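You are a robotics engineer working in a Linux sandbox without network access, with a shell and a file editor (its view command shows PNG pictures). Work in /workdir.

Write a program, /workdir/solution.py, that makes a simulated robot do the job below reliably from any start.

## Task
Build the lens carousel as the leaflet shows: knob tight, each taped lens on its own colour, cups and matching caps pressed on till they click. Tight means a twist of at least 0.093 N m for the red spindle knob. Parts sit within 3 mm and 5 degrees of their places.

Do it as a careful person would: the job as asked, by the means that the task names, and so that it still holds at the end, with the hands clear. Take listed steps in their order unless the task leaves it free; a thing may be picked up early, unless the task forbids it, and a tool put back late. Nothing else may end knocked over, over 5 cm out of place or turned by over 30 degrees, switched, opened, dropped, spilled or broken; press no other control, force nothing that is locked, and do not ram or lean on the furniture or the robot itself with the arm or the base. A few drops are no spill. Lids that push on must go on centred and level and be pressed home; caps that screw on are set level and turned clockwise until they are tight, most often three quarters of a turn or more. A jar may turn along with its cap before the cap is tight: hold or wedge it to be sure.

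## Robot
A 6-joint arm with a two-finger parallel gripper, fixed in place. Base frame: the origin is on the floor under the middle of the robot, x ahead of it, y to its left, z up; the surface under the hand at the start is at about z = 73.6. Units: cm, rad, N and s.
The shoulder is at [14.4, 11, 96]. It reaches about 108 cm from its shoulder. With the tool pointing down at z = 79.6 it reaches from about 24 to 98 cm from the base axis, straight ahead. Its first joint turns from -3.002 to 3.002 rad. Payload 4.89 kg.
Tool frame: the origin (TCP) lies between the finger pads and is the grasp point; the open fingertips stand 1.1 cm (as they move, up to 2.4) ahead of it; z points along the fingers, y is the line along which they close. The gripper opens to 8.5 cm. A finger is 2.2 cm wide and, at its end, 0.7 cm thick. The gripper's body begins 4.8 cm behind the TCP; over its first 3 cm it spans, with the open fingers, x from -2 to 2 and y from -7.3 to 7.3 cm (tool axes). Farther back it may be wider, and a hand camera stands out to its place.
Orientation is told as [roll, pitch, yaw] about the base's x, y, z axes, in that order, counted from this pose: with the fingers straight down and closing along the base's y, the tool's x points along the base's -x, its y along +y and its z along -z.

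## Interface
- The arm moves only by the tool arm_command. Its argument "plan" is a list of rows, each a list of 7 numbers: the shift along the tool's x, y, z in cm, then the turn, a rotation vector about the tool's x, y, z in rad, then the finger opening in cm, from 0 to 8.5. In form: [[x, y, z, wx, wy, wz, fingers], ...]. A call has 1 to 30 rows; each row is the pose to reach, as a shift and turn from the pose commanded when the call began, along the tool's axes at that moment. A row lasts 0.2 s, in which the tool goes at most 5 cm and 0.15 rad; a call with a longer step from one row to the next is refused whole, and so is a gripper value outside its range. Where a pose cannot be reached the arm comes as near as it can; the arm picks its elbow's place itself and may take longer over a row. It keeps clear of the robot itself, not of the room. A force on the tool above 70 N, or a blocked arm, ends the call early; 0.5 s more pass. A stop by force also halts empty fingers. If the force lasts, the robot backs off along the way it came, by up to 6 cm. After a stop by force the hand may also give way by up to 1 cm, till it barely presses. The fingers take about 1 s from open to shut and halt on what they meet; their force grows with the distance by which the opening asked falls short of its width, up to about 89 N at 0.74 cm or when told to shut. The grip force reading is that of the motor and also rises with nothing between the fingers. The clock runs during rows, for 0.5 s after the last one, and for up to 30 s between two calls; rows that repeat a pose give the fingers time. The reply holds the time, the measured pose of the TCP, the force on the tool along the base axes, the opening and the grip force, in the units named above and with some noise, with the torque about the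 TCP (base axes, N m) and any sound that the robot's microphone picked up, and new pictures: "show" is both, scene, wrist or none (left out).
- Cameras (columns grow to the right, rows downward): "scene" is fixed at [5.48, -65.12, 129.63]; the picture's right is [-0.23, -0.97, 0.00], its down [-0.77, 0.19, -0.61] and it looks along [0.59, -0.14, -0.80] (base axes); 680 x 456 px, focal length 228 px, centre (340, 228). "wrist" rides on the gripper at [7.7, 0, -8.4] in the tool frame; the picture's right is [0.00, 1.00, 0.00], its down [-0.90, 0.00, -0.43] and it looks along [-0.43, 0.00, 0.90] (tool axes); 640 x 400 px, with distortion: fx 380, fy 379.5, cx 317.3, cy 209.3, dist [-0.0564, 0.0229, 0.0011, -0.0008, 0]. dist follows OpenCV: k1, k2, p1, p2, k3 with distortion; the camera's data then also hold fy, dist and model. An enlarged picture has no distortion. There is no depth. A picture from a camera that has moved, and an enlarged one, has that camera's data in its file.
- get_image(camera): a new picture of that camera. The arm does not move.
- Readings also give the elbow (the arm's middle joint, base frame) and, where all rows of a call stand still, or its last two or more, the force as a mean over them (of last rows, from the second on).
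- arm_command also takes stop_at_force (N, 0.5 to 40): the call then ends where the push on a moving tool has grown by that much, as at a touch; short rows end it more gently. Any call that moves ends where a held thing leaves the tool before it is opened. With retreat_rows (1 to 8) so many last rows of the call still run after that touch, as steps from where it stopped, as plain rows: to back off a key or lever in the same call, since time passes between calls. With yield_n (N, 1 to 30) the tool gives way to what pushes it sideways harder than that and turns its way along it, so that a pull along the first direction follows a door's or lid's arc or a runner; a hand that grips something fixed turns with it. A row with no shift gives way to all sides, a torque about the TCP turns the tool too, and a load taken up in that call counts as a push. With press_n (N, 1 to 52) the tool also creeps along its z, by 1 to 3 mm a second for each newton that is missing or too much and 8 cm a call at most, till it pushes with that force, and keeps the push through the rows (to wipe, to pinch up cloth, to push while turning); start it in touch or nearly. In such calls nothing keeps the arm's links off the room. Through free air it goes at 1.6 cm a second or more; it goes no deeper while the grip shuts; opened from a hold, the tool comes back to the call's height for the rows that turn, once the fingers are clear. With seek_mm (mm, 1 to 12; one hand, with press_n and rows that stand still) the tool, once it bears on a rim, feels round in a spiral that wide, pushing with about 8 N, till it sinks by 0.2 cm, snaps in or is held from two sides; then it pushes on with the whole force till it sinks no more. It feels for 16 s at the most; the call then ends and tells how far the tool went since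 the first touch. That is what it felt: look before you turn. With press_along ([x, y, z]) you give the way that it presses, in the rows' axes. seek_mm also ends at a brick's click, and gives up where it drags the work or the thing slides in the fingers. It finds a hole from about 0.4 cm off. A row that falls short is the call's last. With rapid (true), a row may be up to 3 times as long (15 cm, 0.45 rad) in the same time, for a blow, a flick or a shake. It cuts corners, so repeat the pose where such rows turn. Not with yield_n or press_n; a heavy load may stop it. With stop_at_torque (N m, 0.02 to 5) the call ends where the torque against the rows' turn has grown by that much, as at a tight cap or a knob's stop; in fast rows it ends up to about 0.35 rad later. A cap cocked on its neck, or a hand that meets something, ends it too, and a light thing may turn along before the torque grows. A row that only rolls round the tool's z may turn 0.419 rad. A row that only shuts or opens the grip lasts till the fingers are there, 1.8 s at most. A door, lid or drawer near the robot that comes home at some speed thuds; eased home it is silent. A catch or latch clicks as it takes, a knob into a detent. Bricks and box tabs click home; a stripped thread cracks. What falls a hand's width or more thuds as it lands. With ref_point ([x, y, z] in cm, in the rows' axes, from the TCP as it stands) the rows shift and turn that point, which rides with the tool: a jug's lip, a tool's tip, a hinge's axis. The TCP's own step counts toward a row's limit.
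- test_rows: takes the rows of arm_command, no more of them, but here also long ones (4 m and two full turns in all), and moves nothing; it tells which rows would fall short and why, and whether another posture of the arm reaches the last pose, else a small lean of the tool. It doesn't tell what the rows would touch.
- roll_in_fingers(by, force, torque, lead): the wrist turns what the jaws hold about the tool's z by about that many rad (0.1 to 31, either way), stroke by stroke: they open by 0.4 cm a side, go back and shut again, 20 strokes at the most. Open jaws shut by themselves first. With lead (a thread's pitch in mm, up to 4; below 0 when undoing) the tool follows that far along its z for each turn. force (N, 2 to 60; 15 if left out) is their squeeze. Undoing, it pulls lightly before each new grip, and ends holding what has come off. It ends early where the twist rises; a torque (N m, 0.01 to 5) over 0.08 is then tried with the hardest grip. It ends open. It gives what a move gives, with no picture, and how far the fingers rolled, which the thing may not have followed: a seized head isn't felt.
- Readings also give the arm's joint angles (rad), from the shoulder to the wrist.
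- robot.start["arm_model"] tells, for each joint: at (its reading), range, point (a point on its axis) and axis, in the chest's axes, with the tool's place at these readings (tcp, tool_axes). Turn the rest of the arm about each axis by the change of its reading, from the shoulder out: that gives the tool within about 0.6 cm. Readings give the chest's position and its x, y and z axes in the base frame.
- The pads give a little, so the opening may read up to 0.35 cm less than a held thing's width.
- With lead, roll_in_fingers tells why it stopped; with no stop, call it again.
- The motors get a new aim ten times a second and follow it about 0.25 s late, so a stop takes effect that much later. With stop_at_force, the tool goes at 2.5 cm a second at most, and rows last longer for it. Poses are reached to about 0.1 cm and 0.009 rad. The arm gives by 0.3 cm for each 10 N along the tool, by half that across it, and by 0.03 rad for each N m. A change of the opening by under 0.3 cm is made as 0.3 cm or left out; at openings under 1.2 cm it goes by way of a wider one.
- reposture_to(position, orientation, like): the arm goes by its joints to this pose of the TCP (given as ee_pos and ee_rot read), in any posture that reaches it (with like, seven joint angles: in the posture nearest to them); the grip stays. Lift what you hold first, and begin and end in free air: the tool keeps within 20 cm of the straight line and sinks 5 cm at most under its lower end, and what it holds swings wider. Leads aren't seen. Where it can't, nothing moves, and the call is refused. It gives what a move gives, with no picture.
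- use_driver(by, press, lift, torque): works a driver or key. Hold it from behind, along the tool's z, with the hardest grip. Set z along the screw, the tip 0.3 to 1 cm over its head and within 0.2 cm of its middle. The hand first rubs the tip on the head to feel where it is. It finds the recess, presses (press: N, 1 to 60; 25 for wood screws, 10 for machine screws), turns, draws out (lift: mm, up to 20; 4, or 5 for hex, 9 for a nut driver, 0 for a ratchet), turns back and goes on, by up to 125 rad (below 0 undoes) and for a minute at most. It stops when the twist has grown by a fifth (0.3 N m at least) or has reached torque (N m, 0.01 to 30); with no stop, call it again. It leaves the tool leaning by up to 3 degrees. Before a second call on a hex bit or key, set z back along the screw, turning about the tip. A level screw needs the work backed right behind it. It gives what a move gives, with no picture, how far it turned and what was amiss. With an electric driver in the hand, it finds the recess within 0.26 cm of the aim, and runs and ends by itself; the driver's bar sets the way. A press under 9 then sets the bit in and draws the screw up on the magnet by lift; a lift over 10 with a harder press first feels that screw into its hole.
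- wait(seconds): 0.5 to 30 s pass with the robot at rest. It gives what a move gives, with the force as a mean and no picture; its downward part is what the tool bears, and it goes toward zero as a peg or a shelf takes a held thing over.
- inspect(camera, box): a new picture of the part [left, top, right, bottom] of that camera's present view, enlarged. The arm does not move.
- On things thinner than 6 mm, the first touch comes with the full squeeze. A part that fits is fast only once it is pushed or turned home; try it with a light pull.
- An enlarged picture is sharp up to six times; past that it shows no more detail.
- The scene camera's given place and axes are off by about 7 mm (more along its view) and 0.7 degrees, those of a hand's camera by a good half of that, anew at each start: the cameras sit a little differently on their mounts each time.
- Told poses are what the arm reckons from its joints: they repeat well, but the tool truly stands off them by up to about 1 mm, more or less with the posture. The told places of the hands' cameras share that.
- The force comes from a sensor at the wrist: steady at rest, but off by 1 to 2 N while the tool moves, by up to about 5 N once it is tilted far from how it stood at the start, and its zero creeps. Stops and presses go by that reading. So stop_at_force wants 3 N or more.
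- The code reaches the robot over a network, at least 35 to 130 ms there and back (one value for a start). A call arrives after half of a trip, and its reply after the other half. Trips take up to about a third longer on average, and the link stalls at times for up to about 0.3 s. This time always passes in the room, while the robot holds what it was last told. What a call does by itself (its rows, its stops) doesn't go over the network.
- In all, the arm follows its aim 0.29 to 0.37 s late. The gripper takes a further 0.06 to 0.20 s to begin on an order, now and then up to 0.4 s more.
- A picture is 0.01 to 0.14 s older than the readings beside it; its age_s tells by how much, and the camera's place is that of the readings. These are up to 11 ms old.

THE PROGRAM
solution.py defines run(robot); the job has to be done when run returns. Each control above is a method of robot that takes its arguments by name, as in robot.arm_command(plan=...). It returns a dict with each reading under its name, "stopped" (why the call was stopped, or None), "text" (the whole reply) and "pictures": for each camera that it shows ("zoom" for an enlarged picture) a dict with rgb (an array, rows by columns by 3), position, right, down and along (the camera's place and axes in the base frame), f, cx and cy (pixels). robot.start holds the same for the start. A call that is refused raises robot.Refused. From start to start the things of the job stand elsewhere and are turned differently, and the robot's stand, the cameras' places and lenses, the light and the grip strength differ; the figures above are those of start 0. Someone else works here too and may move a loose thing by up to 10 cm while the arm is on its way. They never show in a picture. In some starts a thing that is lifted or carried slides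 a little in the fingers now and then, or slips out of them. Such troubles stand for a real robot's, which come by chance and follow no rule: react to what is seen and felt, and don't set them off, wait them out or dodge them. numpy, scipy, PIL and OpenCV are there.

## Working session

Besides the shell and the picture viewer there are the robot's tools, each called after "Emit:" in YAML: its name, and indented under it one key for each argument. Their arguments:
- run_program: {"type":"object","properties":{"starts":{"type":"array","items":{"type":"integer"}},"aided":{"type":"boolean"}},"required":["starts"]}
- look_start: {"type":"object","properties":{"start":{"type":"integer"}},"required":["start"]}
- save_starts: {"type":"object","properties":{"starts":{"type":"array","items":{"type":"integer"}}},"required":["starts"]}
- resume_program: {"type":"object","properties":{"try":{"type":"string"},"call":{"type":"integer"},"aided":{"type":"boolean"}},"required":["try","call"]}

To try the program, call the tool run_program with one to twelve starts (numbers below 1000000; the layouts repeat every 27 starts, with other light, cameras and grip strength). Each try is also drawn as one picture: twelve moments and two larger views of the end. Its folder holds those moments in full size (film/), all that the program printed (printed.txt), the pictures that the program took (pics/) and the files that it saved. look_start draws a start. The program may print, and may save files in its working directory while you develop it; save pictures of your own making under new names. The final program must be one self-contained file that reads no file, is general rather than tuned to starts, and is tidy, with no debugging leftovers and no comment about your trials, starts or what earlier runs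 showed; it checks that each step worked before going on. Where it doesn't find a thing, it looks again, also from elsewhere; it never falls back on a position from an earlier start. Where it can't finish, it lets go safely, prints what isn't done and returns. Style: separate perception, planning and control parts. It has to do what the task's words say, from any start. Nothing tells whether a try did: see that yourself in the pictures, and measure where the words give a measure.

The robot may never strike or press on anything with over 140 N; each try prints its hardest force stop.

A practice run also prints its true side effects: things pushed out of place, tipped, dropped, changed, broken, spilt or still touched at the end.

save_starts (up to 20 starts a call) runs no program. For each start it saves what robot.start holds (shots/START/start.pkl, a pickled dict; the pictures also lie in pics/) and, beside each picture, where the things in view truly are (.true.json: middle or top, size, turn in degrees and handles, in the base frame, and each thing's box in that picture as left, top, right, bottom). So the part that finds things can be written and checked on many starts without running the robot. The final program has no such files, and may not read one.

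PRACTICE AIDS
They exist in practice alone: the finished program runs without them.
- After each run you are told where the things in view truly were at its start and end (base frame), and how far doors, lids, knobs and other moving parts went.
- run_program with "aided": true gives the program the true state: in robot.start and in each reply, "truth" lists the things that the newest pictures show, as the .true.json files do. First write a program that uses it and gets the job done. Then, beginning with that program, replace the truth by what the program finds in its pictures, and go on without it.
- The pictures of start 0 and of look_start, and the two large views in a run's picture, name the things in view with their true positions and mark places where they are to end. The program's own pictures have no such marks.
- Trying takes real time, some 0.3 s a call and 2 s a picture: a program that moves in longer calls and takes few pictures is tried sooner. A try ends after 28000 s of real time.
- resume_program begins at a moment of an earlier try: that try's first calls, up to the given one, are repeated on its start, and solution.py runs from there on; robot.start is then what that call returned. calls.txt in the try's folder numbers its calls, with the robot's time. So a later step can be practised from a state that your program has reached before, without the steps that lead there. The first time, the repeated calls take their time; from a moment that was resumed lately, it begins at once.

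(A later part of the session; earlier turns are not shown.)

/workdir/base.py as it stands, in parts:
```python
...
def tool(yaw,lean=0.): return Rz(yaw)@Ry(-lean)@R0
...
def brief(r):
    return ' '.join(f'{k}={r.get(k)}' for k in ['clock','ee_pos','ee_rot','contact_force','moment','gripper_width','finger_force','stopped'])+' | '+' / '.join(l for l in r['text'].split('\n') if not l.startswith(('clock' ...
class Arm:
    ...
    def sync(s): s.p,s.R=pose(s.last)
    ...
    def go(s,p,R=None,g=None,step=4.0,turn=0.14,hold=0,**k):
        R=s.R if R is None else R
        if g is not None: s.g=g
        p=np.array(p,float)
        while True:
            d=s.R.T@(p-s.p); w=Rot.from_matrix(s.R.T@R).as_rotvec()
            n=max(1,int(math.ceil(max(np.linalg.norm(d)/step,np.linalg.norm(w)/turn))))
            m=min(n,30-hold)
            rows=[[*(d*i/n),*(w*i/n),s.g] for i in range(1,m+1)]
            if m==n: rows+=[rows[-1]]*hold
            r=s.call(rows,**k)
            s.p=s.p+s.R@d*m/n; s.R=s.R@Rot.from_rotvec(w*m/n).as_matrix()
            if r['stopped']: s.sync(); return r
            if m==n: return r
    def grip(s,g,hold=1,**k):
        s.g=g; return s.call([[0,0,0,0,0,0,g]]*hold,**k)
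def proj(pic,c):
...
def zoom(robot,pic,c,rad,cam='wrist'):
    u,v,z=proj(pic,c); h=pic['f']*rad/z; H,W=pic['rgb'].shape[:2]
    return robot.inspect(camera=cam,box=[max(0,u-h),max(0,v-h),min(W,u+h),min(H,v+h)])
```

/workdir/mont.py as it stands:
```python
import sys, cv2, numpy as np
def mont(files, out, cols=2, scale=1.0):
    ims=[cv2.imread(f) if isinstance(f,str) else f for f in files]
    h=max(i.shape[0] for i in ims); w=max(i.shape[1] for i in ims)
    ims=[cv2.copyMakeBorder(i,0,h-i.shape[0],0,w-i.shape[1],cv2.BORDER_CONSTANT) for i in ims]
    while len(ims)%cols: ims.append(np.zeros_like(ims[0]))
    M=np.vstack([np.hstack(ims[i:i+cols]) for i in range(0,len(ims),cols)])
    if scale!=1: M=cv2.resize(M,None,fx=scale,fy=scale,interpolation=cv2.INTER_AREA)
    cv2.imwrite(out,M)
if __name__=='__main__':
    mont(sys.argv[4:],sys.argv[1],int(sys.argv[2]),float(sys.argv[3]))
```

Emit:
run_program:
  starts: [0]
  aided: true

```text
start 0: the program ran to its end; ended at 52 s after 33 calls; force stops 0; side effects: none; picture: runs/004_start0/film.png
truly, at the start (base frame, cm): iron carousel foot middle [41.5, -53.7, 77.8], turned -132.0 degrees; nylon glide ring middle [68.1, -30.3, 74.2], turned -127.0 degrees; pegged wooden platter middle [70.8, -53.5, 75.5], turned 128.0 degrees; brass collar middle [39.9, -38.6, 74.0], turned 173.0 degrees; blue-taped lens middle [32.2, -85.1, 76.5], turned 33.0 degrees; green-taped lens middle [25.8, -61.5, 76.9], turned -153.0 degrees; yellow-taped lens middle [52.8, -65.4, 75.9], turned -29.0 degrees; white-taped lens middle [21.3, -72.5, 77.2], turned 143.0 degrees; red spindle knob middle [48.8, -42.5, 74.6], turned 33.0 degrees; grey lens cup middle [59.3, -34.4, 74.6], turned 156.0 degrees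; blue-dotted cap middle [22.9, -86.9, 74.2], turned 175.0 degrees; grey lens cup middle [32.0, -41.0, 74.6], turned 149.0 degrees; green-dotted cap middle [6.8, -60.8, 74.2], turned 35.0 degrees; grey lens cup middle [22.2, -51.0, 74.6], turned 72.0 degrees; yellow-dotted cap middle [6.9, -75.8, 74.2], turned -125.0 degrees; grey lens cup middle [14.3, -66.4, 74.6], turned -48.0 degrees
truly, at the end (base frame, cm): iron carousel foot middle [41.5, -53.7, 77.8], turned -132.0 degrees; nylon glide ring middle [68.1, -30.3, 74.2], turned -127.0 degrees; pegged wooden platter middle [70.8, -53.5, 75.5], turned 128.0 degrees; brass collar middle [39.9, -38.6, 74.0], turned 173.0 degrees; blue-taped lens middle [32.2, -85.1, 76.5], turned 33.0 degrees; green-taped lens middle [28.4, -59.1, 76.9], turned -165.0 degrees; yellow-taped lens middle [52.8, -65.4, 75.9], turned -29.0 degrees; white-taped lens middle [21.5, -72.9, 77.2], turned 144.0 degrees; red spindle knob middle [48.8, -42.5, 74.6], turned 33.0 degrees; grey lens cup middle [59.3, -34.4, 74.6], turned 156.0 degrees; blue-dotted cap middle [22.9, -86.9, 74.2], turned 175.0 degrees; grey lens cup middle [32.0, -41.0, 74.6], turned 149.0 degrees; green-dotted cap middle [6.8, -60.8, 74.2], turned 35.0 degrees; yellow-dotted cap middle [6.9, -75.8, 74.2], turned -125.0 degrees; grey lens cup middle [14.3, -66.4, 74.6], turned -48.0 degrees; white-dotted cap middle [27.7, -78.2, 74.2], turned 17.0 degrees
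ntact_force=[-1.4, -1.2, 1.3] moment=[0.21, -0.07, 0.09] gripper_width=8.51 finger_force=0.1 stopped=None | out of reach, approached as far as the arm can: row 3 (row 3: the arm would meet the robot's body; short by 3.2 cm and 0.017 rad) / joints allow a turn about the tool's z of: [4.363, -1.571]
iron carousel foot [ 30.47 -37.02  86.6 ] clock=37.2 ee_pos=[30.68, -48.02, 83.22] ee_rot=[0.155, -0.637, -0.76] contact_force=[-1.3, -0.1, 1.6] moment=[0.11, -0.04, 0.01] gripper_width=8.51 finger_force=0.0 stopped=None | mean force: [-1.18, -1.28, 1.7] / joints allow a turn about the tool's z of: [3.84, -2.094]
grey lens cup [ 11.82 -46.55  86.6 ] clock=39.9 ee_pos=[16.1, -62.84, 80.48] ee_rot=[0.161, -0.578, -1.217] contact_force=[-1.2, -1.2, 1.8] moment=[0.29, -0.05, 0.11] gripper_width=8.51 finger_force=0.0 stopped=None | mean force: [-1.67, -1.6, 1.73] / joints allow a turn about the tool's z of: [3.491, -2.443]
green-taped lens [ 19.67 -42.46  86.6 ] clock=41.8 ee_pos=[22.21, -56.48, 81.66] ee_rot=[0.161, -0.604, -1.03] contact_force=[-1.5, -1.2, 1.7] moment=[0.27, -0.09, 0.11] gripper_width=8.51 finger_force=0.1 stopped=None | mean force: [-1.5, -0.88, 1.75] / joints allow a turn about the tool's z of: [3.665, -2.269]
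white-taped lens [ 17.17 -52.93  86.6 ] clock=43.7 ee_pos=[23.22, -67.17, 80.89] ee_rot=[0.164, -0.588, -1.131] contact_force=[-1.4, -0.9, 2.0] moment=[0.28, -0.06, 0.08] gripper_width=8.51 finger_force=0.0 stopped=None | mean force: [-0.98, -1.72, 2.79] / joints allow a turn about the tool's z of: [3.491, -2.443]
green-dotted cap [  6.54 -40.8   86.6 ] clock=46.0 ee_pos=[9.44, -59.06, 79.95] ee_rot=[0.154, -0.562, -1.318] contact_force=[-1.1, -1.4, 1.8] moment=[0.32, -0.06, 0.08] gripper_width=8.51 finger_force=0.0 stopped=None | mean force: [-1.58, -1.13, 1.79] / joints allow a turn about the tool's z of: [3.491, -2.443]
yellow-taped lens [ 41.16 -49.14  86.6 ] clock=49.1 ee_pos=[44.69, -56.15, 84.23] ee_rot=[0.161, -0.644, -0.722] contact_force=[-1.2, -2.0, 1.3] moment=[0.29, -0.06, 0.14] gripper_width=8.51 finger_force=0.1 stopped=None | mean force: [-0.73, -1.57, 1.43] / joints allow a turn about the tool's z of: [3.491, -2.443]
blue-taped lens [ 26.32 -65.99  86.6 ] clock=51.6 ee_pos=[36.04, -76.7, 81.72] ee_rot=[0.164, -0.602, -1.038] contact_force=[-1.3, -0.7, 1.5] moment=[0.2, -0.05, 0.06] gripper_width=8.51 finger_force=0.0 stopped=None | mean force: [-1.48, -1.44, 1.56] / joints allow a turn about the tool's z of: [3.316, -2.618]
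```

```bash
cd /workdir; head -5 runs/004_start0/printed.txt; cat runs/004_start0/calls.txt | head -20; cat runs/004_start0/pics/00[1-3]_wrist.json
```

```text
nylon glide ring [ 50.13 -21.53  86.6 ] clock=28.5 ee_pos=[41.4, -26.91, 85.98] ee_rot=[0.119, -0.695, -0.23] contact_force=[-1.2, -1.2, 1.2] moment=[0.16, -0.06, 0.06] gripper_width=8.51 finger_force=0.0 stopped=None | mean force: [-1.45, -0.73, 1.33] / joints allow a turn about the tool's z of: [4.014, -1.92]
pegged wooden platter [ 55.38 -40.77  86.6 ] clock=30.8 ee_pos=[51.96, -43.77, 85.98] ee_rot=[0.139, -0.672, -0.476] contact_force=[-1.4, -0.5, 1.5] moment=[0.11, -0.04, 0.03] gripper_width=8.51 finger_force=0.1 stopped=None | mean force: [-1.05, -1.41, 1.4] / joints allow a turn about the tool's z of: [3.665, -2.443]
red spindle knob [ 34.61 -28.41  86.6 ] clock=33.6 ee_pos=[28.68, -37.91, 83.71] ee_rot=[0.145, -0.661, -0.569] contact_force=[-0.8, -0.8, 1.9] moment=[0.17, 0.04, 0.04] gripper_width=8.51 finger_force=0.1 stopped=None | mean force: [-1.49, -0.52, 1.73] / joints allow a turn about the tool's z of: [4.189, -1.745]
brass collar [ 26.7  -23.57  86.6 ] clock=35.1 ee_pos=[22.87, -36.43, 83.22] ee_rot=[0.146, -0.656, -0.616] contact_force=[-1.4, -1.2, 1.3] moment=[0.21, -0.07, 0.09] gripper_width=8.51 finger_force=0.1 stopped=None | out of reach, approached as far as the arm can: row 3 (row 3: the arm would meet the robot's body; short by 3.2 cm and 0.017 rad) / joints allow a turn about the tool's z of: [4.363, -1.571]
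iron carousel foot [ 30.47 -37.02  86.6 ] clock=37.2 ee_pos=[30.68, -48.02, 83.22] ee_rot=[0.155, -0.637, -0.76] contact_force=[-1.3, -0.1, 1.6] moment=[0.11, -0.04, 0.01] gripper_width=8.51 finger_force=0.0 stopped=None | mean force: [-1.18, -1.28, 1.7] / joints allow a turn about the tool's z of: [3.84, -2.094]
1 2.7 s arm_command
2 4.5 s arm_command
3 7.4 s arm_command
4 10.4 s arm_command
5 12.1 s arm_command
6 16.1 s arm_command
7 19.1 s arm_command
8 21.8 s arm_command
9 26.2 s arm_command
10 28.5 s arm_command
11 28.7 s inspect
12 30.8 s arm_command
13 31.0 s inspect
14 31.1 s inspect
15 33.6 s arm_command
16 33.8 s inspect
17 35.1 s arm_command
18 35.3 s inspect
19 37.2 s arm_command
20 37.4 s inspect
{"position": [52.27, -42.91, 111.98], "right": [0.6808, 0.7324, -0.0028], "down": [0.6611, -0.613, 0.4326], "along": [0.3151, -0.2963, -0.9016], "f": 380.0, "cx": 317.3, "cy": 209.3, "fy": 379.5, "dist": [-0.0564, 0.0229, 0.0011, -0.0008, 0], "model": "radial", "age_s": 0.018}{"position": [52.3, -42.92, 99.98], "right": [0.6806, 0.7326, -0.003], "down": [0.6613, -0.6126, 0.433], "along": [0.3154, -0.2967, -0.9014], "f": 380.0, "cx": 317.3, "cy": 209.3, "fy": 379.5, "dist": [-0.0564, 0.0229, 0.0011, -0.0008, 0], "model": "radial", "age_s": 0.046}{"position": [51.2, -51.45, 105.98], "right": [-0.4364, 0.8997, -0.005], "down": [0.8121, 0.3962, 0.4283], "along": [0.3874, 0.1829, -0.9036], "f": 380.0, "cx": 317.3, "cy": 209.3, "fy": 379.5, "dist": [-0.0564, 0.0229, 0.0011, -0.0008, 0], "model": "radial", "age_s": 0.042}
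```

View /workdir/runs/004_start0/film.png

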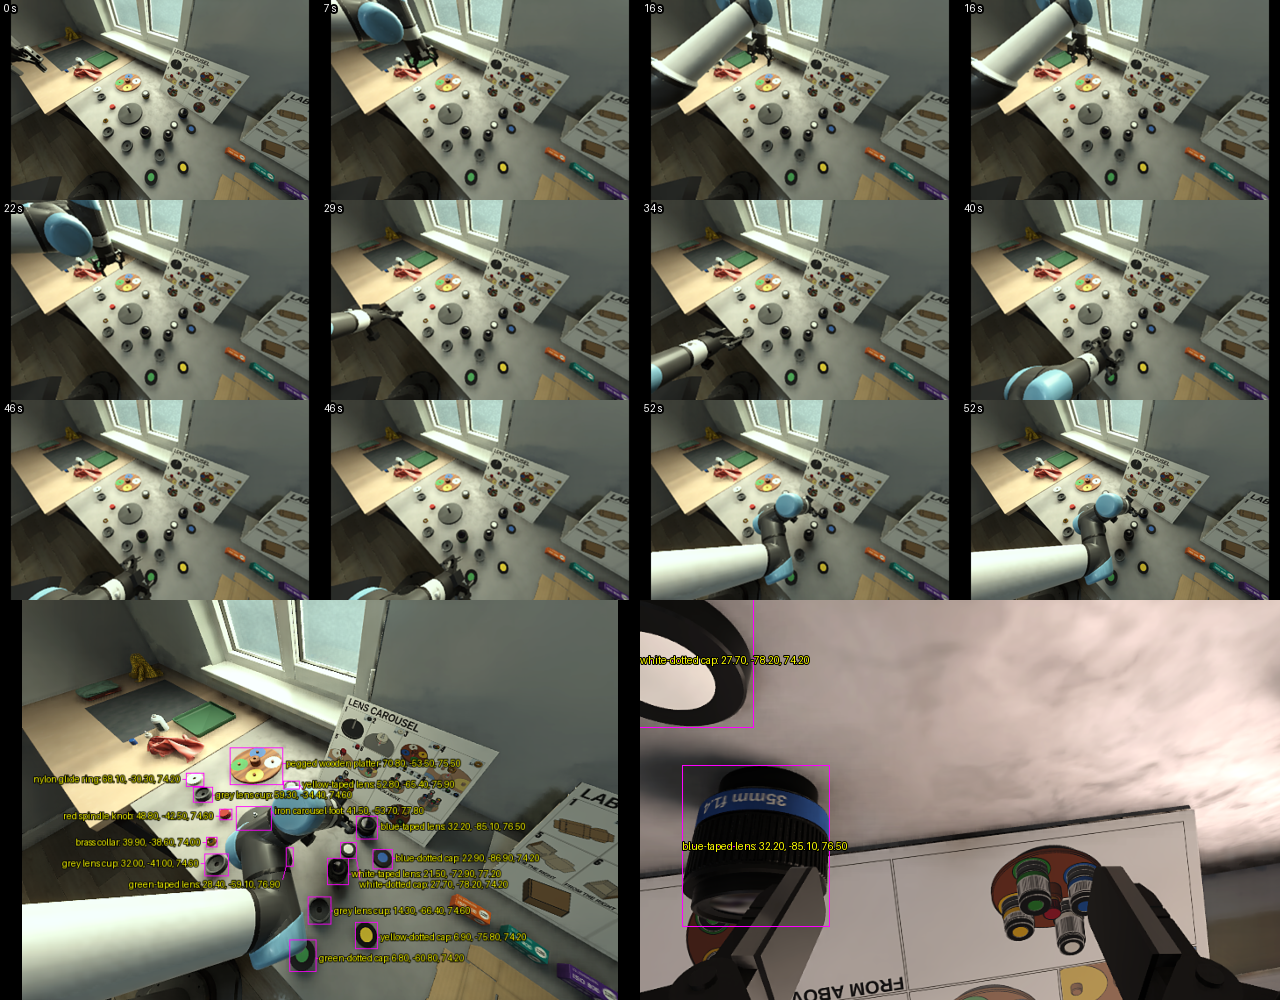

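```bash
cd /workdir; python3 - <<'E'
s=open('base.py').read()
s=s.replace("""        while True:
            d=s.R.T@(p-s.p)""","""        for it in range(8):
            s.sync()
            d=s.R.T@(p-s.p)""")
s=s.replace("""            s.p=s.p+s.R@d*m/n; s.R=s.R@Rot.from_rotvec(w*m/n).as_matrix()
            if r['stopped']: s.sync(); return r
""","""            s.sync()
            if 'out of reach' in r['text']: print('SHORT',brief(r)); return r
            if r['stopped']: return r
""")
open('base.py','w').write(s)
E
cat > solution.py <<'E'
import sys,os
sys.path.insert(0,'/workdir')
from base import *
def run(robot):
    a=Arm(robot)
    T={t['name']:t for t in robot.start['truth']}
    z0=T['iron carousel foot']['foot_top_z'][0]
    c=np.array([58,-48,z0])
    az=math.atan2(c[1],c[0]-6)
    for yaw,lean,h in [(0,0,30),(0,0,18),(1.2,0,24),(2.4,0,24),(1.2,0.4,24),(0,-0.4,24),(-1.2,0,24),(-2.4,0,24),(-1.2,0.4,24),(0,0.4,24)]:
        R=tool(az+yaw,lean)
        r=a.go(c-R[:,2]*h,R,hold=2,show='wrist')
        print(yaw,lean,brief(r),r['joint angles'])
    for n in ['nylon glide ring','pegged wooden platter','red spindle knob','brass collar','iron carousel foot','grey lens cup','green-taped lens','white-taped lens','green-dotted cap','yellow-taped lens','blue-taped lens']:
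        c=np.array(T[n]['centre']); az=math.atan2(c[1],c[0]-6)
        yaw=az+(0 if np.hypot(c[0]-6,c[1])>68 else 1.0)
        R=tool(yaw,0.6)
        p=np.array([c[0]-22*math.cos(yaw),c[1]-22*math.sin(yaw),z0+14])
        r=a.go(p,R,hold=2,show='wrist')
        print(n,np.round(p,2),brief(r))
        pic=r['pictures']['wrist']
        zoom(robot,pic,c,max(T[n]['size'])*0.62)
        if 'foot' in n: zoom(robot,pic,c+[0,0,2],2.8)
        if 'platter' in n: zoom(robot,pic,c,4)
E
```

```text
(no output)
```

Emit:
run_program:
  starts: [0]
  aided: true

```text
start 0: the program ran to its end; ended at 52 s after 34 calls; force stops 0; side effects: none; picture: runs/005_start0/film.png
truly, at the start (base frame, cm): iron carousel foot middle [41.5, -53.7, 77.8], turned -132.0 degrees; nylon glide ring middle [68.1, -30.3, 74.2], turned -127.0 degrees; pegged wooden platter middle [70.8, -53.5, 75.5], turned 128.0 degrees; brass collar middle [39.9, -38.6, 74.0], turned 173.0 degrees; blue-taped lens middle [32.2, -85.1, 76.5], turned 33.0 degrees; green-taped lens middle [25.8, -61.5, 76.9], turned -153.0 degrees; yellow-taped lens middle [52.8, -65.4, 75.9], turned -29.0 degrees; white-taped lens middle [21.3, -72.5, 77.2], turned 143.0 degrees; red spindle knob middle [48.8, -42.5, 74.6], turned 33.0 degrees; grey lens cup middle [59.3, -34.4, 74.6], turned 156.0 degrees; blue-dotted cap middle [22.9, -86.9, 74.2], turned 175.0 degrees; grey lens cup middle [32.0, -41.0, 74.6], turned 149.0 degrees; green-dotted cap middle [6.8, -60.8, 74.2], turned 35.0 degrees; grey lens cup middle [22.2, -51.0, 74.6], turned 72.0 degrees; yellow-dotted cap middle [6.9, -75.8, 74.2], turned -125.0 degrees; grey lens cup middle [14.3, -66.4, 74.6], turned -48.0 degrees
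truly, at the end (base frame, cm): iron carousel foot middle [41.5, -53.7, 77.8], turned -132.0 degrees; nylon glide ring middle [68.1, -30.3, 74.2], turned -127.0 degrees; pegged wooden platter middle [70.8, -53.5, 75.5], turned 128.0 degrees; blue-taped lens middle [32.2, -85.1, 76.5], turned 33.0 degrees; green-taped lens middle [25.8, -61.5, 76.9], turned -153.0 degrees; yellow-taped lens middle [52.8, -65.4, 75.9], turned -29.0 degrees; white-taped lens middle [21.3, -72.5, 77.2], turned 143.0 degrees; red spindle knob middle [48.8, -42.5, 74.6], turned 33.0 degrees; grey lens cup middle [59.3, -34.4, 74.6], turned 156.0 degrees; blue-dotted cap middle [22.9, -86.9, 74.2], turned 175.0 degrees; grey lens cup middle [32.0, -41.0, 74.6], turned 149.0 degrees; green-dotted cap middle [6.8, -60.8, 74.2], turned 35.0 degrees; grey lens cup middle [22.2, -51.0, 74.6], turned 72.0 degrees; yellow-dotted cap middle [6.9, -75.8, 74.2], turned -125.0 degrees; grey lens cup middle [14.3, -66.4, 74.6], turned -48.0 degrees; white-dotted cap middle [27.7, -78.2, 74.2], turned 17.0 degrees
2.5 ee_pos=[15.27, -54.48, 87.66] ee_rot=[0.0, -0.6, -0.064] contact_force=[-1.1, -0.4, 1.6] moment=[0.09, -0.02, 0.0] gripper_width=8.51 finger_force=0.0 stopped=None | out of reach, approached as far as the arm can: row 1 (row 1: the arm would meet the robot's body; short by 3.6 cm and 0.07 rad) / joints allow a turn about the tool's z of: [4.887, -1.047]
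green-taped lens [  4.54 -55.86  87.6 ] clock=42.5 ee_pos=[15.27, -54.48, 87.66] ee_rot=[0.0, -0.6, -0.064] contact_force=[-1.1, -0.4, 1.6] moment=[0.09, -0.02, 0.0] gripper_width=8.51 finger_force=0.0 stopped=None | out of reach, approached as far as the arm can: row 1 (row 1: the arm would meet the robot's body; short by 3.6 cm and 0.07 rad) / joints allow a turn about the tool's z of: [4.887, -1.047]
white-taped lens [ 16.76 -50.97  87.6 ] clock=45.8 ee_pos=[16.73, -51.04, 87.6] ee_rot=[0.004, -0.602, -1.37] contact_force=[-1.8, -2.1, 1.4] moment=[0.38, -0.18, 0.14] gripper_width=8.51 finger_force=0.0 stopped=None | mean force: [-1.85, -1.97, 1.61] / joints allow a turn about the tool's z of: [3.316, -2.618]
SHORT clock=47.1 ee_pos=[12.63, -50.74, 87.6] ee_rot=[0.002, -0.602, -1.25] contact_force=[-0.7, -1.4, 2.0] moment=[0.33, -0.04, 0.05] gripper_width=8.51 finger_force=0.1 stopped=None | out of reach, approached as far as the arm can: row 2 (row 2: the arm would meet the robot's body; short by 3.0 cm and 0.087 rad) / joints allow a turn about the tool's z of: [3.491, -2.443]
green-dotted cap [-11.87 -49.16  87.6 ] clock=47.1 ee_pos=[12.63, -50.74, 87.6] ee_rot=[0.002, -0.602, -1.25] contact_force=[-0.7, -1.4, 2.0] moment=[0.33, -0.04, 0.05] gripper_width=8.51 finger_force=0.1 stopped=None | out of reach, approached as far as the arm can: row 2 (row 2: the arm would meet the robot's body; short by 3.0 cm and 0.087 rad) / joints allow a turn about the tool's z of: [3.491, -2.443]
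yellow-taped lens [ 40.   -47.51  87.6 ] clock=49.8 ee_pos=[39.97, -47.42, 87.51] ee_rot=[-0.002, -0.602, -0.95] contact_force=[-2.3, -0.7, 1.7] moment=[0.22, -0.2, 0.16] gripper_width=8.51 finger_force=0.0 stopped=None | mean force: [-1.19, -1.03, 1.62] / joints allow a turn about the tool's z of: [3.316, -2.793]
blue-taped lens [ 25.73 -64.07  87.6 ] clock=52.3 ee_pos=[25.72, -64.18, 87.58] ee_rot=[0.002, -0.594, -1.269] contact_force=[-1.9, -1.8, 1.5] moment=[0.35, -0.18, 0.16] gripper_width=8.51 finger_force=0.0 stopped=None | mean force: [-1.74, -2.14, 1.33] / joints allow a turn about the tool's z of: [3.142, -2.793]
```

```bash
cd /workdir; cut -c1-420 runs/005_start0/printed.txt | head -20; python3 mont.py tmp/a.png 3 1 runs/005_start0/pics/*zoom.png; ls runs/005_start0/pics/*png
```

```text
0 0 clock=2.7 ee_pos=[58.0, -48.01, 103.58] ee_rot=[-0.004, 0.0, -0.745] contact_force=[0.2, 0.1, 0.0] moment=[-0.02, 0.04, 0.0] gripper_width=8.51 finger_force=0.0 stopped=None | mean force: [0.18, -0.09, 0.24] / joints allow a turn about the tool's z of: [3.142, -2.793] [-0.935, 0.508, 0.0, 1.201, 1.709, 1.574, -0.19]
0 0 clock=4.5 ee_pos=[58.03, -47.95, 91.6] ee_rot=[0.002, -0.004, -0.744] contact_force=[0.2, -0.6, 0.7] moment=[0.1, 0.02, -0.01] gripper_width=8.51 finger_force=0.1 stopped=None | mean force: [0.2, -0.67, 0.02] / joints allow a turn about the tool's z of: [3.142, -2.793] [-0.935, 0.585, 0.0, 1.398, 1.986, 1.567, -0.192]
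1.2 0 clock=7.4 ee_pos=[58.05, -48.03, 97.59] ee_rot=[-0.002, -0.002, 0.454] contact_force=[0.1, 0.7, -0.4] moment=[-0.1, 0.01, -0.01] gripper_width=8.51 finger_force=0.1 stopped=None | mean force: [0.26, 0.45, -0.43] / joints allow a turn about the tool's z of: [4.363, -1.571] [-0.935, 0.538, 0.0, 1.311, 1.85, 1.569, -1.389]
2.4 0 clock=10.4 ee_pos=[58.01, -48.04, 97.62] ee_rot=[0.005, -0.004, 1.655] contact_force=[0.2, 0.8, 0.0] moment=[-0.09, 0.03, -0.01] gripper_width=8.51 finger_force=0.0 stopped=None | mean force: [0.19, 0.68, -0.07] / joints allow a turn about the tool's z of: [5.585, -0.349] [-0.935, 0.541, 0.0, 1.302, 1.838, 1.574, -2.59]
1.2 0.4 clock=13.3 ee_pos=[49.53, -52.07, 95.7] ee_rot=[-0.003, -0.405, 0.455] contact_force=[0.6, 0.0, 0.2] moment=[0.01, 0.07, -0.01] gripper_width=8.51 finger_force=0.1 stopped=None | mean force: [0.52, -0.08, 0.35] / joints allow a turn about the tool's z of: [4.712, -1.396] [-1.218, 0.461, 0.0, 1.522, 1.943, 1.168, -1.682]
SHORT clock=16.3 ee_pos=[64.0, -54.15, 95.65] ee_rot=[0.023, 0.359, -0.674] contact_force=[1.0, -0.7, -0.5] moment=[0.11, 0.16, 0.02] gripper_width=8.51 finger_force=0.1 stopped=None | out of reach, approached as far as the arm can: row 11 (row 11: joint 3 at its end (1 is at the shoulder); short by 0.9 cm and 0.087 rad) / joints allow a turn about the tool's z of: [3.142, -2.793]
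0 -0.4 clock=16.3 ee_pos=[64.0, -54.15, 95.65] ee_rot=[0.023, 0.359, -0.674] contact_force=[1.0, -0.7, -0.5] moment=[0.11, 0.16, 0.02] gripper_width=8.51 finger_force=0.1 stopped=None | out of reach, approached as far as the arm can: row 11 (row 11: joint 3 at its end (1 is at the shoulder); short by 0.9 cm and 0.087 rad) / joints allow a turn about the tool's z of: [3.142, -2.793] [-0.902, 1.229, 0.0, 0.045, 0.916, 
-1.2 0 clock=19.5 ee_pos=[57.94, -48.05, 97.58] ee_rot=[0.0, 0.004, -1.942] contact_force=[0.1, 0.1, 0.5] moment=[0.0, 0.01, -0.02] gripper_width=8.51 finger_force=0.0 stopped=None | mean force: [0.23, -0.15, 0.11] / joints allow a turn about the tool's z of: [1.92, -4.014] [-0.939, 0.539, 0.0, 1.309, 1.845, 1.567, 1.005]
-2.4 0 clock=22.5 ee_pos=[58.05, -48.01, 97.65] ee_rot=[-0.003, -0.004, 3.135] contact_force=[0.3, 0.2, 0.2] moment=[-0.02, 0.05, -0.02] gripper_width=8.51 finger_force=0.0 stopped=None | mean force: [0.44, 0.0, 0.15] / joints allow a turn about the tool's z of: [0.698, -5.236] [-0.935, 0.541, 0.0, 1.302, 1.838, 1.571, 2.213]
-1.2 0.4 clock=25.4 ee_pos=[61.41, -39.33, 95.63] ee_rot=[0.0, -0.4, -1.946] contact_force=[-0.7, -0.7, 0.9] moment=[0.15, -0.1, 0.01] gripper_width=8.51 finger_force=0.1 stopped=None | mean force: [-0.76, -0.97, 0.95] / joints allow a turn about the tool's z of: [1.745, -4.189] [-0.682, 0.482, 0.0, 1.539, 2.149, 1.951, 1.237]
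0 0.4 clock=28.4 ee_pos=[51.14, -41.63, 95.74] ee_rot=[-0.002, -0.406, -0.743] contact_force=[-1.0, -0.6, 1.2] moment=[0.16, -0.07, 0.03] gripper_width=8.51 finger_force=0.1 stopped=None | mean force: [-0.8, -0.64, 1.18] / joints allow a turn about the tool's z of: [3.142, -2.793] [-1.005, 0.222, 0.0, 1.986, 2.602, 1.47, -0.241]
nylon glide ring [ 48.33 -20.65  87.6 ] clock=30.7 ee_pos=[48.3, -20.58, 87.61] ee_rot=[0.0, -0.601, -0.459] contact_force=[-1.5, -1.5, 1.0] moment=[0.24, -0.13, 0.13] gripper_width=8.51 finger_force=0.0 stopped=None | mean force: [-1.53, -0.88, 1.21] / joints allow a turn about the tool's z of: [3.316, -2.618]
pegged wooden platter [ 53.83 -39.49  87.6 ] clock=33.1 ee_pos=[53.95, -39.49, 87.57] ee_rot=[0.0, -0.601, -0.683] contact_force=[-0.8, -1.0, 1.5] moment=[0.22, -0.01, 0.04] gripper_width=8.51 finger_force=0.2 stopped=None | mean force: [-0.72, -1.83, 1.39] / joints allow a turn about the tool's z of: [3.142, -2.793]
red spindle knob [ 27.32 -47.26  87.6 ] clock=35.9 ee_pos=[27.27, -47.21, 87.66] ee_rot=[0.002, -0.602, 0.213] contact_force=[-0.5, -0.3, 1.2] moment=[0.04, 0.02, -0.02] gripper_width=8.51 finger_force=0.1 stopped=None | mean force: [-1.18, -0.3, 0.93] / joints allow a turn about the tool's z of: [4.887, -1.047]
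brass collar [ 18.15 -41.88  87.6 ] clock=37.8 ee_pos=[18.2, -41.88, 87.57] ee_rot=[0.002, -0.595, 0.154] contact_force=[-0.6, -1.0, 1.0] moment=[0.12, -0.02, 0.03] gripper_width=8.51 finger_force=0.0 stopped=None | mean force: [-1.09, -0.55, 0.89] / joints allow a turn about the tool's z of: [5.061, -0.873]
iron carousel foot [ 19.5  -53.99  87.6 ] clock=39.9 ee_pos=[19.42, -54.03, 87.64] ee_rot=[0.0, -0.599, 0.011] contact_force=[-1.1, -0.6, 1.5] moment=[0.08, -0.03, 0.0] gripper_width=8.51 finger_force=0.0 stopped=None | mean force: [-0.9, -1.13, 1.36] / joints allow a turn about the tool's z of: [4.887, -1.047]
SHORT clock=41.4 ee_pos=[15.27, -54.47, 87.65] ee_rot=[0.0, -0.6, -0.064] contact_force=[-1.0, -0.6, 1.4] moment=[0.1, -0.02, 0.0] gripper_width=8.51 finger_force=0.2 stopped=None | out of reach, approached as far as the arm can: row 2 (row 2: the arm would meet the robot's body; short by 3.0 cm and 0.052 rad) / joints allow a turn about the tool's z of: [4.887, -1.047]
grey lens cup [ -5.54 -56.9   87.6 ] clock=41.4 ee_pos=[15.27, -54.47, 87.65] ee_rot=[0.0, -0.6, -0.064] contact_force=[-1.0, -0.6, 1.4] moment=[0.1, -0.02, 0.0] gripper_width=8.51 finger_force=0.2 stopped=None | out of reach, approached as far as the arm can: row 2 (row 2: the arm would meet the robot's body; short by 3.0 cm and 0.052 rad) / joints allow a turn about the tool's z of: [4.887, -1.047]
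SHORT clock=42.5 ee_pos=[15.27, -54.48, 87.66] ee_rot=[0.0, -0.6, -0.064] contact_force=[-1.1, -0.4, 1.6] moment=[0.09, -0.02, 0.0] gripper_width=8.51 finger_force=0.0 stopped=None | out of reach, approached as far as the arm can: row 1 (row 1: the arm would meet the robot's body; short by 3.6 cm and 0.07 rad) / joints allow a turn about the tool's z of: [4.887, -1.047]
green-taped lens [  4.54 -55.86  87.6 ] clock=42.5 ee_pos=[15.27, -54.48, 87.66] ee_rot=[0.0, -0.6, -0.064] contact_force=[-1.1, -0.4, 1.6] moment=[0.09, -0.02, 0.0] gripper_width=8.51 finger_force=0.0 stopped=None | out of reach, approached as far as the arm can: row 1 (row 1: the arm would meet the robot's body; short by 3.6 cm and 0.07 rad) / joints allow a turn about the tool's z of: [4.887, -1.047]
runs/005_start0/pics/000_scene.png
runs/005_start0/pics/000_wrist.png
runs/005_start0/pics/001_wrist.png
runs/005_start0/pics/002_wrist.png
runs/005_start0/pics/003_wrist.png
runs/005_start0/pics/005_wrist.png
runs/005_start0/pics/006_wrist.png
runs/005_start0/pics/008_wrist.png
runs/005_start0/pics/009_wrist.png
runs/005_start0/pics/011_wrist.png
runs/005_start0/pics/012_wrist.png
runs/005_start0/pics/014_wrist.png
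runs/005_start0/pics/015_wrist.png
runs/005_start0/pics/017_zoom.png
runs/005_start0/pics/018_wrist.png
runs/005_start0/pics/019_zoom.png
runs/005_start0/pics/020_zoom.png
runs/005_start0/pics/021_wrist.png
runs/005_start0/pics/023_zoom.png
runs/005_start0/pics/024_wrist.png
runs/005_start0/pics/025_zoom.png
runs/005_start0/pics/026_wrist.png
runs/005_start0/pics/027_zoom.png
runs/005_start0/pics/028_zoom.png
runs/005_start0/pics/029_wrist.png
runs/005_start0/pics/031_zoom.png
runs/005_start0/pics/032_wrist.png
runs/005_start0/pics/033_zoom.png
runs/005_start0/pics/034_wrist.png
runs/005_start0/pics/035_zoom.png
runs/005_start0/pics/036_wrist.png
runs/005_start0/pics/038_zoom.png
runs/005_start0/pics/039_wrist.png
runs/005_start0/pics/040_zoom.png
runs/005_start0/pics/041_wrist.png
runs/005_start0/pics/043_zoom.png
```

View /workdir/tmp/a.png

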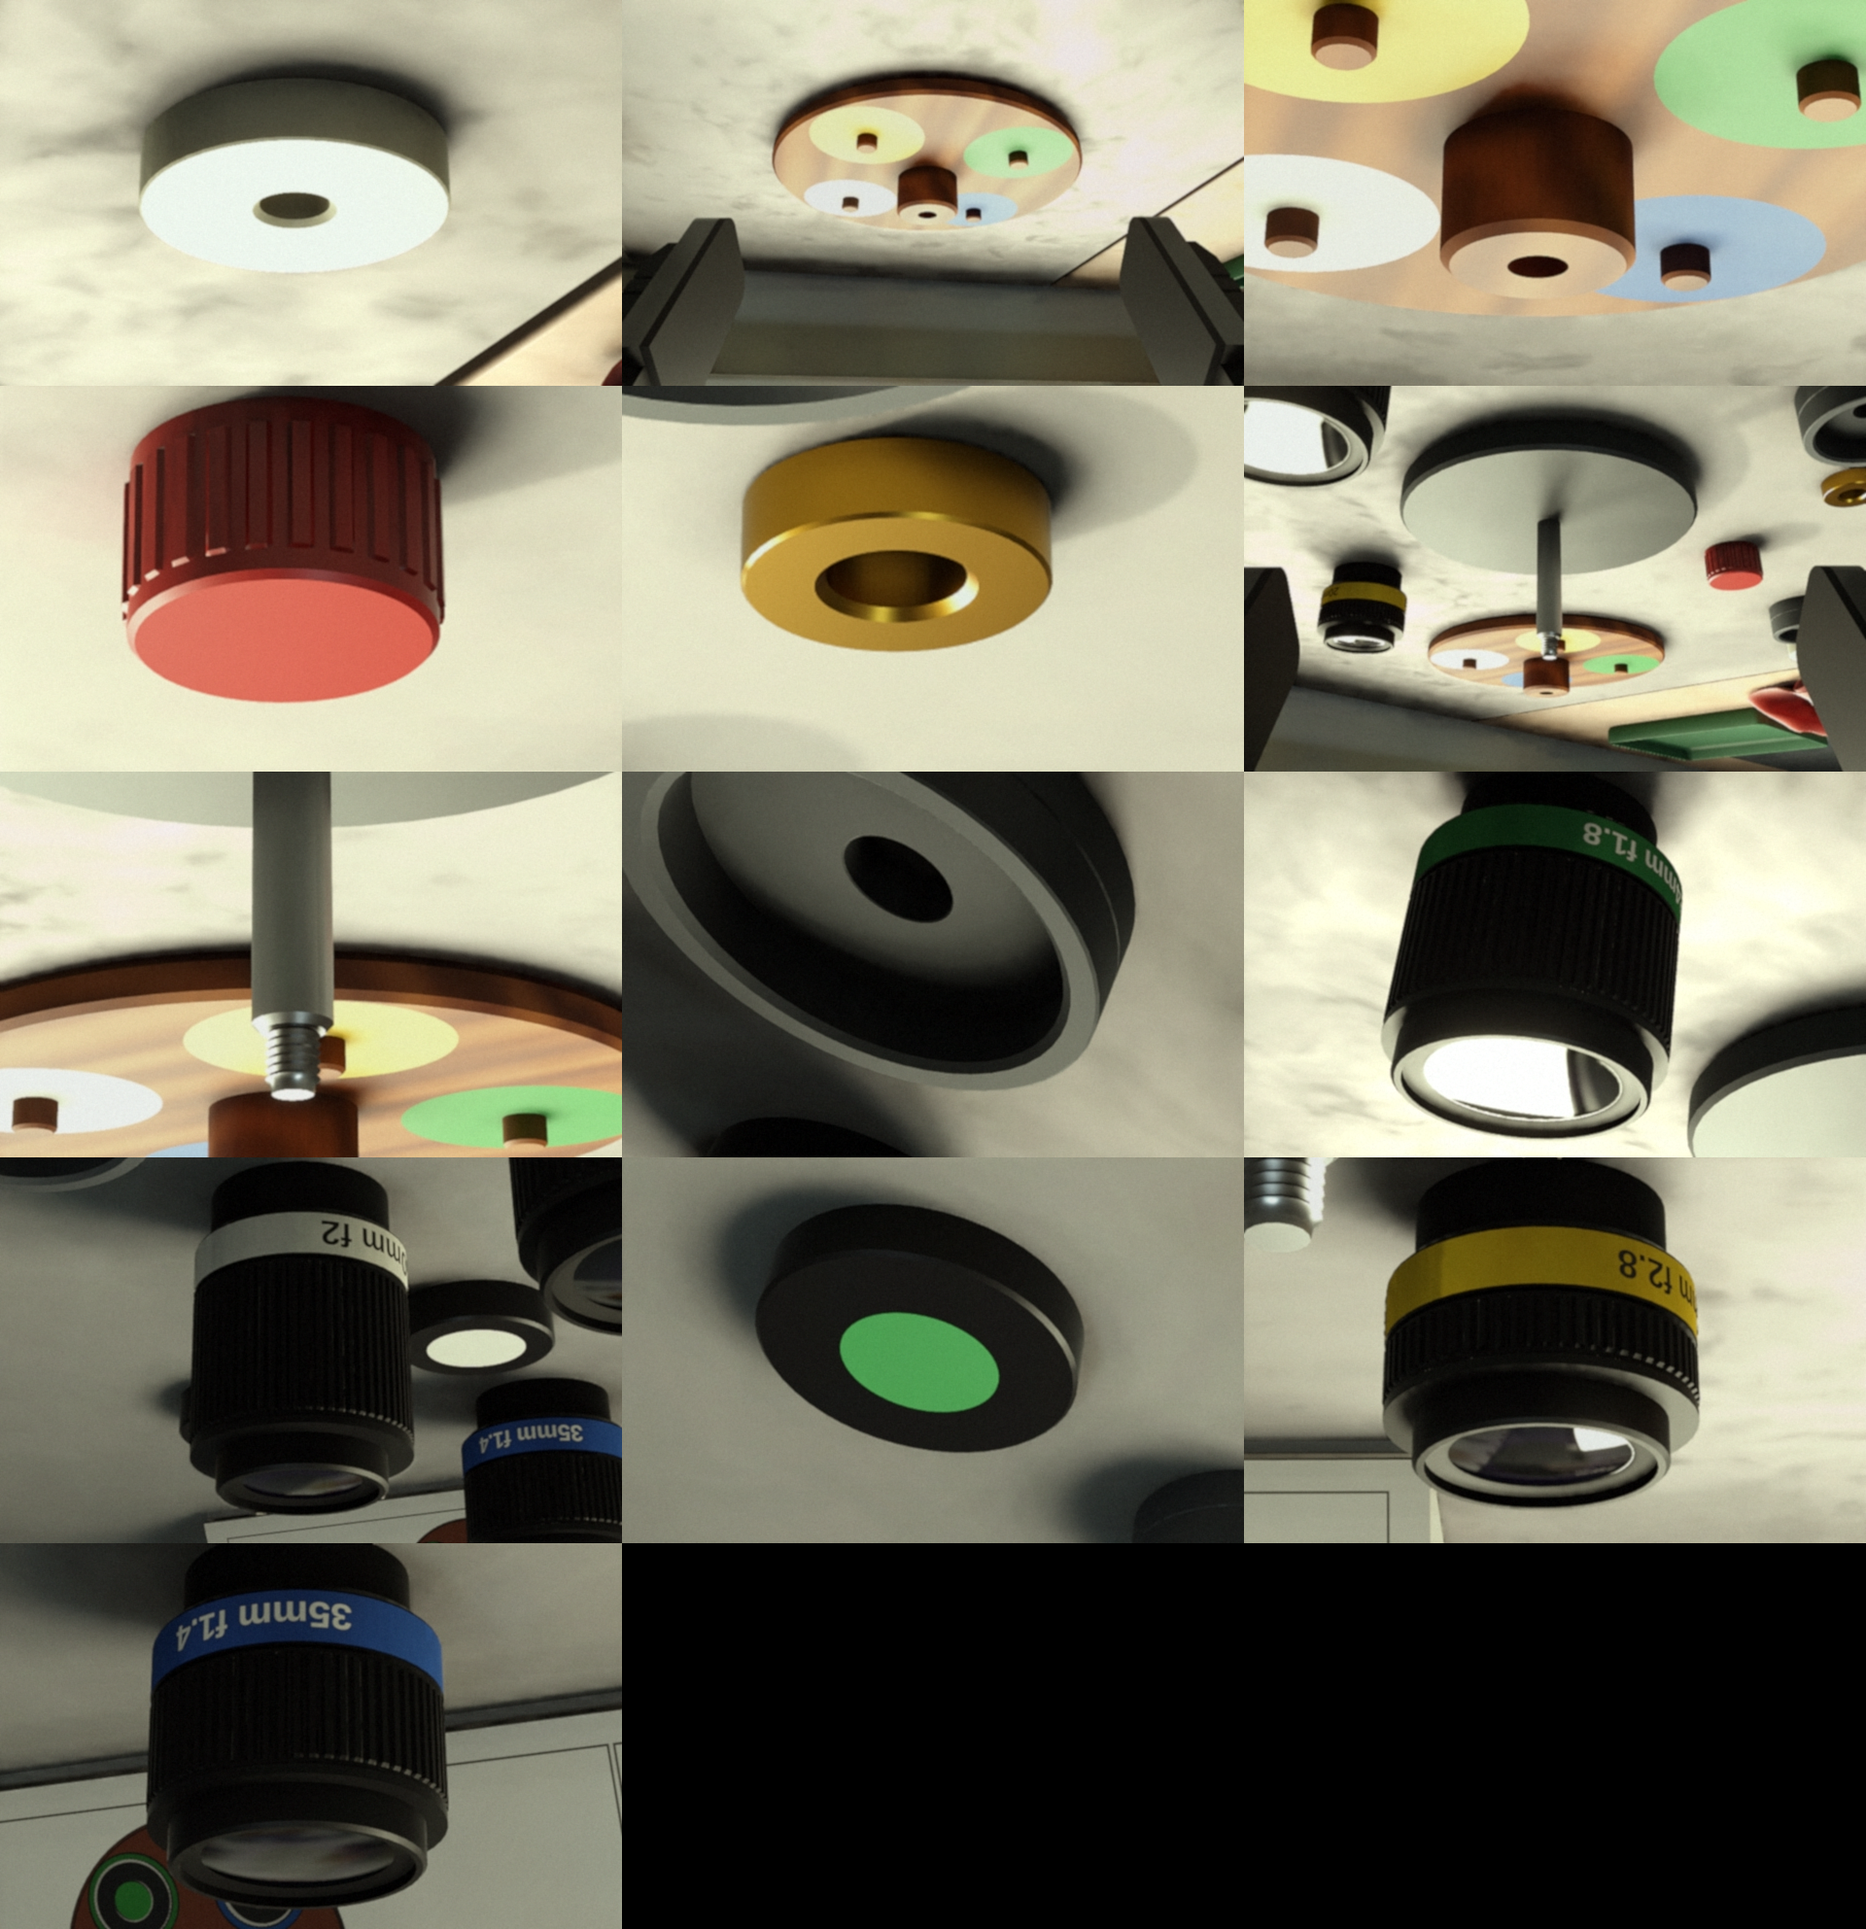

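```bash
cd /workdir; cat > vis.py <<'E'
import numpy as np, cv2, json, glob, os
from scipy.spatial.transform import Rotation as Rot
from scipy.optimize import least_squares
def load(f):
    d=json.load(open(f[:-4]+'.json'))
    d={k:(np.array(v,float) if isinstance(v,list) else v) for k,v in d.items()}
    d['rgb']=cv2.imread(f)[:,:,::-1].copy(); d['file']=f
    return d
class V:
    def __init__(s,pic,m=None):
        s.pic=pic; s.rgb=pic['rgb']; s.f=pic['f']; s.fy=pic.get('fy',s.f); s.cx=pic['cx']; s.cy=pic['cy']; s.dist=pic.get('dist')
        A=np.array([pic['right'],pic['down'],pic['along']]); u,_,vt=np.linalg.svd(A); s.A0=u@vt; s.p0=np.array(pic['position'])
        s.set(np.zeros(6) if m is None else m)
        s.img=cv2.GaussianBlur(np.sqrt(s.rgb.astype(np.float32)/255+0.01),(0,0),0.8)
    def set(s,m):
        s.p=s.p0+m[:3]@s.A0; s.A=Rot.from_rotvec(m[3:6]).as_matrix()@s.A0
    def proj(s,P):
        q=(P-s.p)@s.A.T; x=q[...,0]/q[...,2]; y=q[...,1]/q[...,2]
        if s.dist is not None:
            k1,k2,p1,p2,k3=s.dist; r2=x*x+y*y; g=1+r2*(k1+r2*(k2+r2*k3))
            x,y=x*g+2*p1*x*y+p2*(r2+2*x*x), y*g+p1*(r2+2*y*y)+2*p2*x*y
        return np.stack([s.cx+s.f*x+OFF,s.cy+s.fy*y+OFF],-1)
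    def samp(s,uv,img=None):
        img=s.img if img is None else img
        return cv2.remap(img,uv[...,0].astype(np.float32),uv[...,1].astype(np.float32),cv2.INTER_LINEAR,borderMode=cv2.BORDER_REPLICATE)
OFF=-0.5
def circ(c,r,n=90):
    t=np.arange(n)*2*np.pi/n
    return np.array(c)+r*np.stack([np.cos(t),np.sin(t),0*t],-1)
def edges(v,P,reach,thr=0.01):
    uv=v.proj(P); t=np.roll(uv,-1,0)-np.roll(uv,1,0); t/=np.linalg.norm(t,axis=1)[:,None]; n=np.stack([t[:,1],-t[:,0]],1)
    k=np.arange(-reach-1,reach+1.01,0.5)
    S=v.samp(uv[:,None]+n[:,None]*k[None,:,None])
    g=np.linalg.norm(S[:,2:]-S[:,:-2],axis=2); k=k[1:-1]
    i=np.clip(g.argmax(1),1,len(k)-2); a=np.arange(len(P))
    y0,y1,y2=g[a,i-1],g[a,i],g[a,i+1]
    o=k[i]+0.5*np.clip(0.5*(y0-y2)/np.minimum(y0-2*y1+y2,-1e-9),-1,1)
    H,W=v.rgb.shape[:2]
    ok=(y1>thr)&(y1>=y0)&(y1>=y2)&(uv[:,0]>reach)&(uv[:,0]<W-reach)&(uv[:,1]>reach)&(uv[:,1]<H-reach)
    return uv+n*o[:,None],n,ok
E
cat > cal0.py <<'E'
from vis import *
import vis,sys
vis.OFF=float(sys.argv[1])
fs=sorted(glob.glob('runs/005_start0/pics/0*_wrist.png'))[1:11]+['runs/003_start0/pics/003_wrist.png','runs/003_start0/pics/005_zoom.png','runs/005_start0/pics/019_zoom.png']
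vs=[V(load(f)) for f in fs]
def model(x):
    c=np.array([x[6],x[7],x[8]]); out=[]
    for k in range(4):
        a=x[9]+k*np.pi/2
        out.append(circ(c+x[10]*np.array([np.cos(a),np.sin(a),0]),x[11],60))
    out.append(circ([41.5+x[12],-53.7+x[13],x[14]],x[15],120))
    return out
x=np.array([0,0,0,0,0,0,70.8,-53.5,74.4,np.radians(128+45),6.6,3.3,0,0,74.9,7.5])
best=None
for a in np.arange(0,90,2):
    x[9]=np.radians(a); v=vs[10]; n=0
    for P in model(x)[:4]:
        e,nn,ok=edges(v,P,6,0.06); n+=ok.sum()
    if best is None or n>best[0]: best=(n,a)
print(best); x[9]=np.radians(best[1])
for reach in [9,7,5,3,2,2]:
    obs=[]
    for v in vs:
        v.set(x[:6]); obs.append([edges(v,P,reach,0.03) for P in model(x)])
    def res(x,sep=False):
        out=[]; M=model(x)
        for v,ob in zip(vs,obs):
            v.set(x[:6]); out.append(np.concatenate([(((v.proj(P)-e)*n).sum(1))[ok] for P,(e,n,ok) in zip(M,ob)]))
        return out if sep else np.concatenate(out)
    x=least_squares(res,x,loss='cauchy',f_scale=reach/6,x_scale='jac').x
    print(reach,np.round(x,4),np.median(np.abs(res(x))))
print([(len(r),round(float(np.median(np.abs(r))),2)) for r in res(x,True)])
np.save('tmp/m0.npy',x[:6])
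E
python3 cal0.py 0; python3 cal0.py -0.5
```

```text
(np.int64(173), np.int64(82))
9 [ 8.75000e-02  3.79000e-01 -1.67100e-01 -1.00000e-03 -5.60000e-03
 -2.30000e-03  7.08129e+01 -5.36070e+01  7.48596e+01  1.43990e+00
  6.61960e+00  3.36150e+00  3.06000e-02  3.90000e-03  7.47559e+01
  7.60310e+00] 0.3321700961878382
7 [ 9.69000e-02  3.71300e-01 -1.58500e-01 -8.00000e-04 -5.70000e-03
 -1.80000e-03  7.08148e+01 -5.36002e+01  7.48620e+01  1.44040e+00
  6.61140e+00  3.36820e+00  1.08000e-02 -1.13000e-02  7.46390e+01
  7.66420e+00] 0.29625255909882564
5 [ 9.50000e-02  3.62500e-01 -1.43900e-01 -7.00000e-04 -5.80000e-03
 -1.70000e-03  7.08116e+01 -5.35983e+01  7.48581e+01  1.44040e+00
  6.60390e+00  3.36410e+00  1.88000e-02 -8.80000e-03  7.46364e+01
  7.66070e+00] 0.28819569044336457
3 [ 9.54000e-02  3.45200e-01 -1.26100e-01 -4.00000e-04 -5.90000e-03
 -1.40000e-03  7.08076e+01 -5.35928e+01  7.48528e+01  1.44080e+00
  6.59700e+00  3.36090e+00  3.88000e-02 -4.20000e-03  7.46910e+01
  7.62600e+00] 0.2636733456727581
2 [ 8.74000e-02  3.19400e-01 -1.04100e-01  1.00000e-04 -6.30000e-03
 -1.30000e-03  7.08031e+01 -5.35869e+01  7.48447e+01  1.44090e+00
  6.59190e+00  3.35840e+00  8.38000e-02  3.60000e-03  7.48931e+01
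  7.50350e+00] 0.23333630127618402
2 [ 9.06000e-02  3.19100e-01 -1.02500e-01  1.00000e-04 -6.20000e-03
 -1.30000e-03  7.08033e+01 -5.35860e+01  7.48435e+01  1.44100e+00
  6.59200e+00  3.35860e+00  8.99000e-02  4.70000e-03  7.49284e+01
  7.48660e+00] 0.22136440217393732
[(304, 0.21), (251, 0.28), (215, 0.2), (231, 0.2), (236, 0.19), (281, 0.26), (327, 0.21), (173, 0.15), (330, 0.2), (274, 0.29), (233, 0.15), (235, 0.15), (147, 0.58)]
(np.int64(180), np.int64(82))
9 [ 8.47000e-02  3.74900e-01 -1.65000e-01 -2.10000e-03 -4.60000e-03
 -2.10000e-03  7.08153e+01 -5.36058e+01  7.48583e+01  1.44010e+00
  6.61970e+00  3.36390e+00  2.21000e-02 -8.20000e-03  7.47111e+01
  7.62690e+00] 0.3184389572594435
7 [ 8.15000e-02  3.61900e-01 -1.48100e-01 -1.80000e-03 -4.90000e-03
 -2.00000e-03  7.08115e+01 -5.36023e+01  7.48595e+01  1.44020e+00
  6.61000e+00  3.36720e+00  9.00000e-03 -1.08000e-02  7.46341e+01
  7.66540e+00] 0.2880266393396796
5 [ 8.24000e-02  3.50300e-01 -1.33300e-01 -1.60000e-03 -4.90000e-03
 -1.80000e-03  7.08073e+01 -5.35983e+01  7.48602e+01  1.44040e+00
  6.60190e+00  3.36310e+00  1.75000e-02 -9.30000e-03  7.46320e+01
  7.66180e+00] 0.2775534260959508
3 [ 7.96000e-02  3.35800e-01 -1.16200e-01 -1.40000e-03 -5.10000e-03
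 -1.60000e-03  7.08032e+01 -5.35932e+01  7.48564e+01  1.44060e+00
  6.59430e+00  3.35960e+00  3.41000e-02 -5.90000e-03  7.46669e+01
  7.63720e+00] 0.25305774654369967
2 [ 7.54000e-02  3.10900e-01 -9.88000e-02 -8.00000e-04 -5.30000e-03
 -1.40000e-03  7.07983e+01 -5.35874e+01  7.48547e+01  1.44080e+00
  6.58880e+00  3.35730e+00  8.01000e-02  1.10000e-03  7.48810e+01
  7.51200e+00] 0.2309068171824331
2 [ 7.78000e-02  3.09400e-01 -9.88000e-02 -8.00000e-04 -5.30000e-03
 -1.40000e-03  7.07990e+01 -5.35859e+01  7.48536e+01  1.44090e+00
  6.58950e+00  3.35730e+00  8.56000e-02  2.90000e-03  7.49275e+01
  7.48860e+00] 0.21171693182784512
[(304, 0.24), (253, 0.31), (214, 0.18), (231, 0.2), (238, 0.17), (281, 0.27), (323, 0.2), (172, 0.18), (331, 0.21), (274, 0.27), (232, 0.15), (235, 0.16), (147, 0.36)]
```

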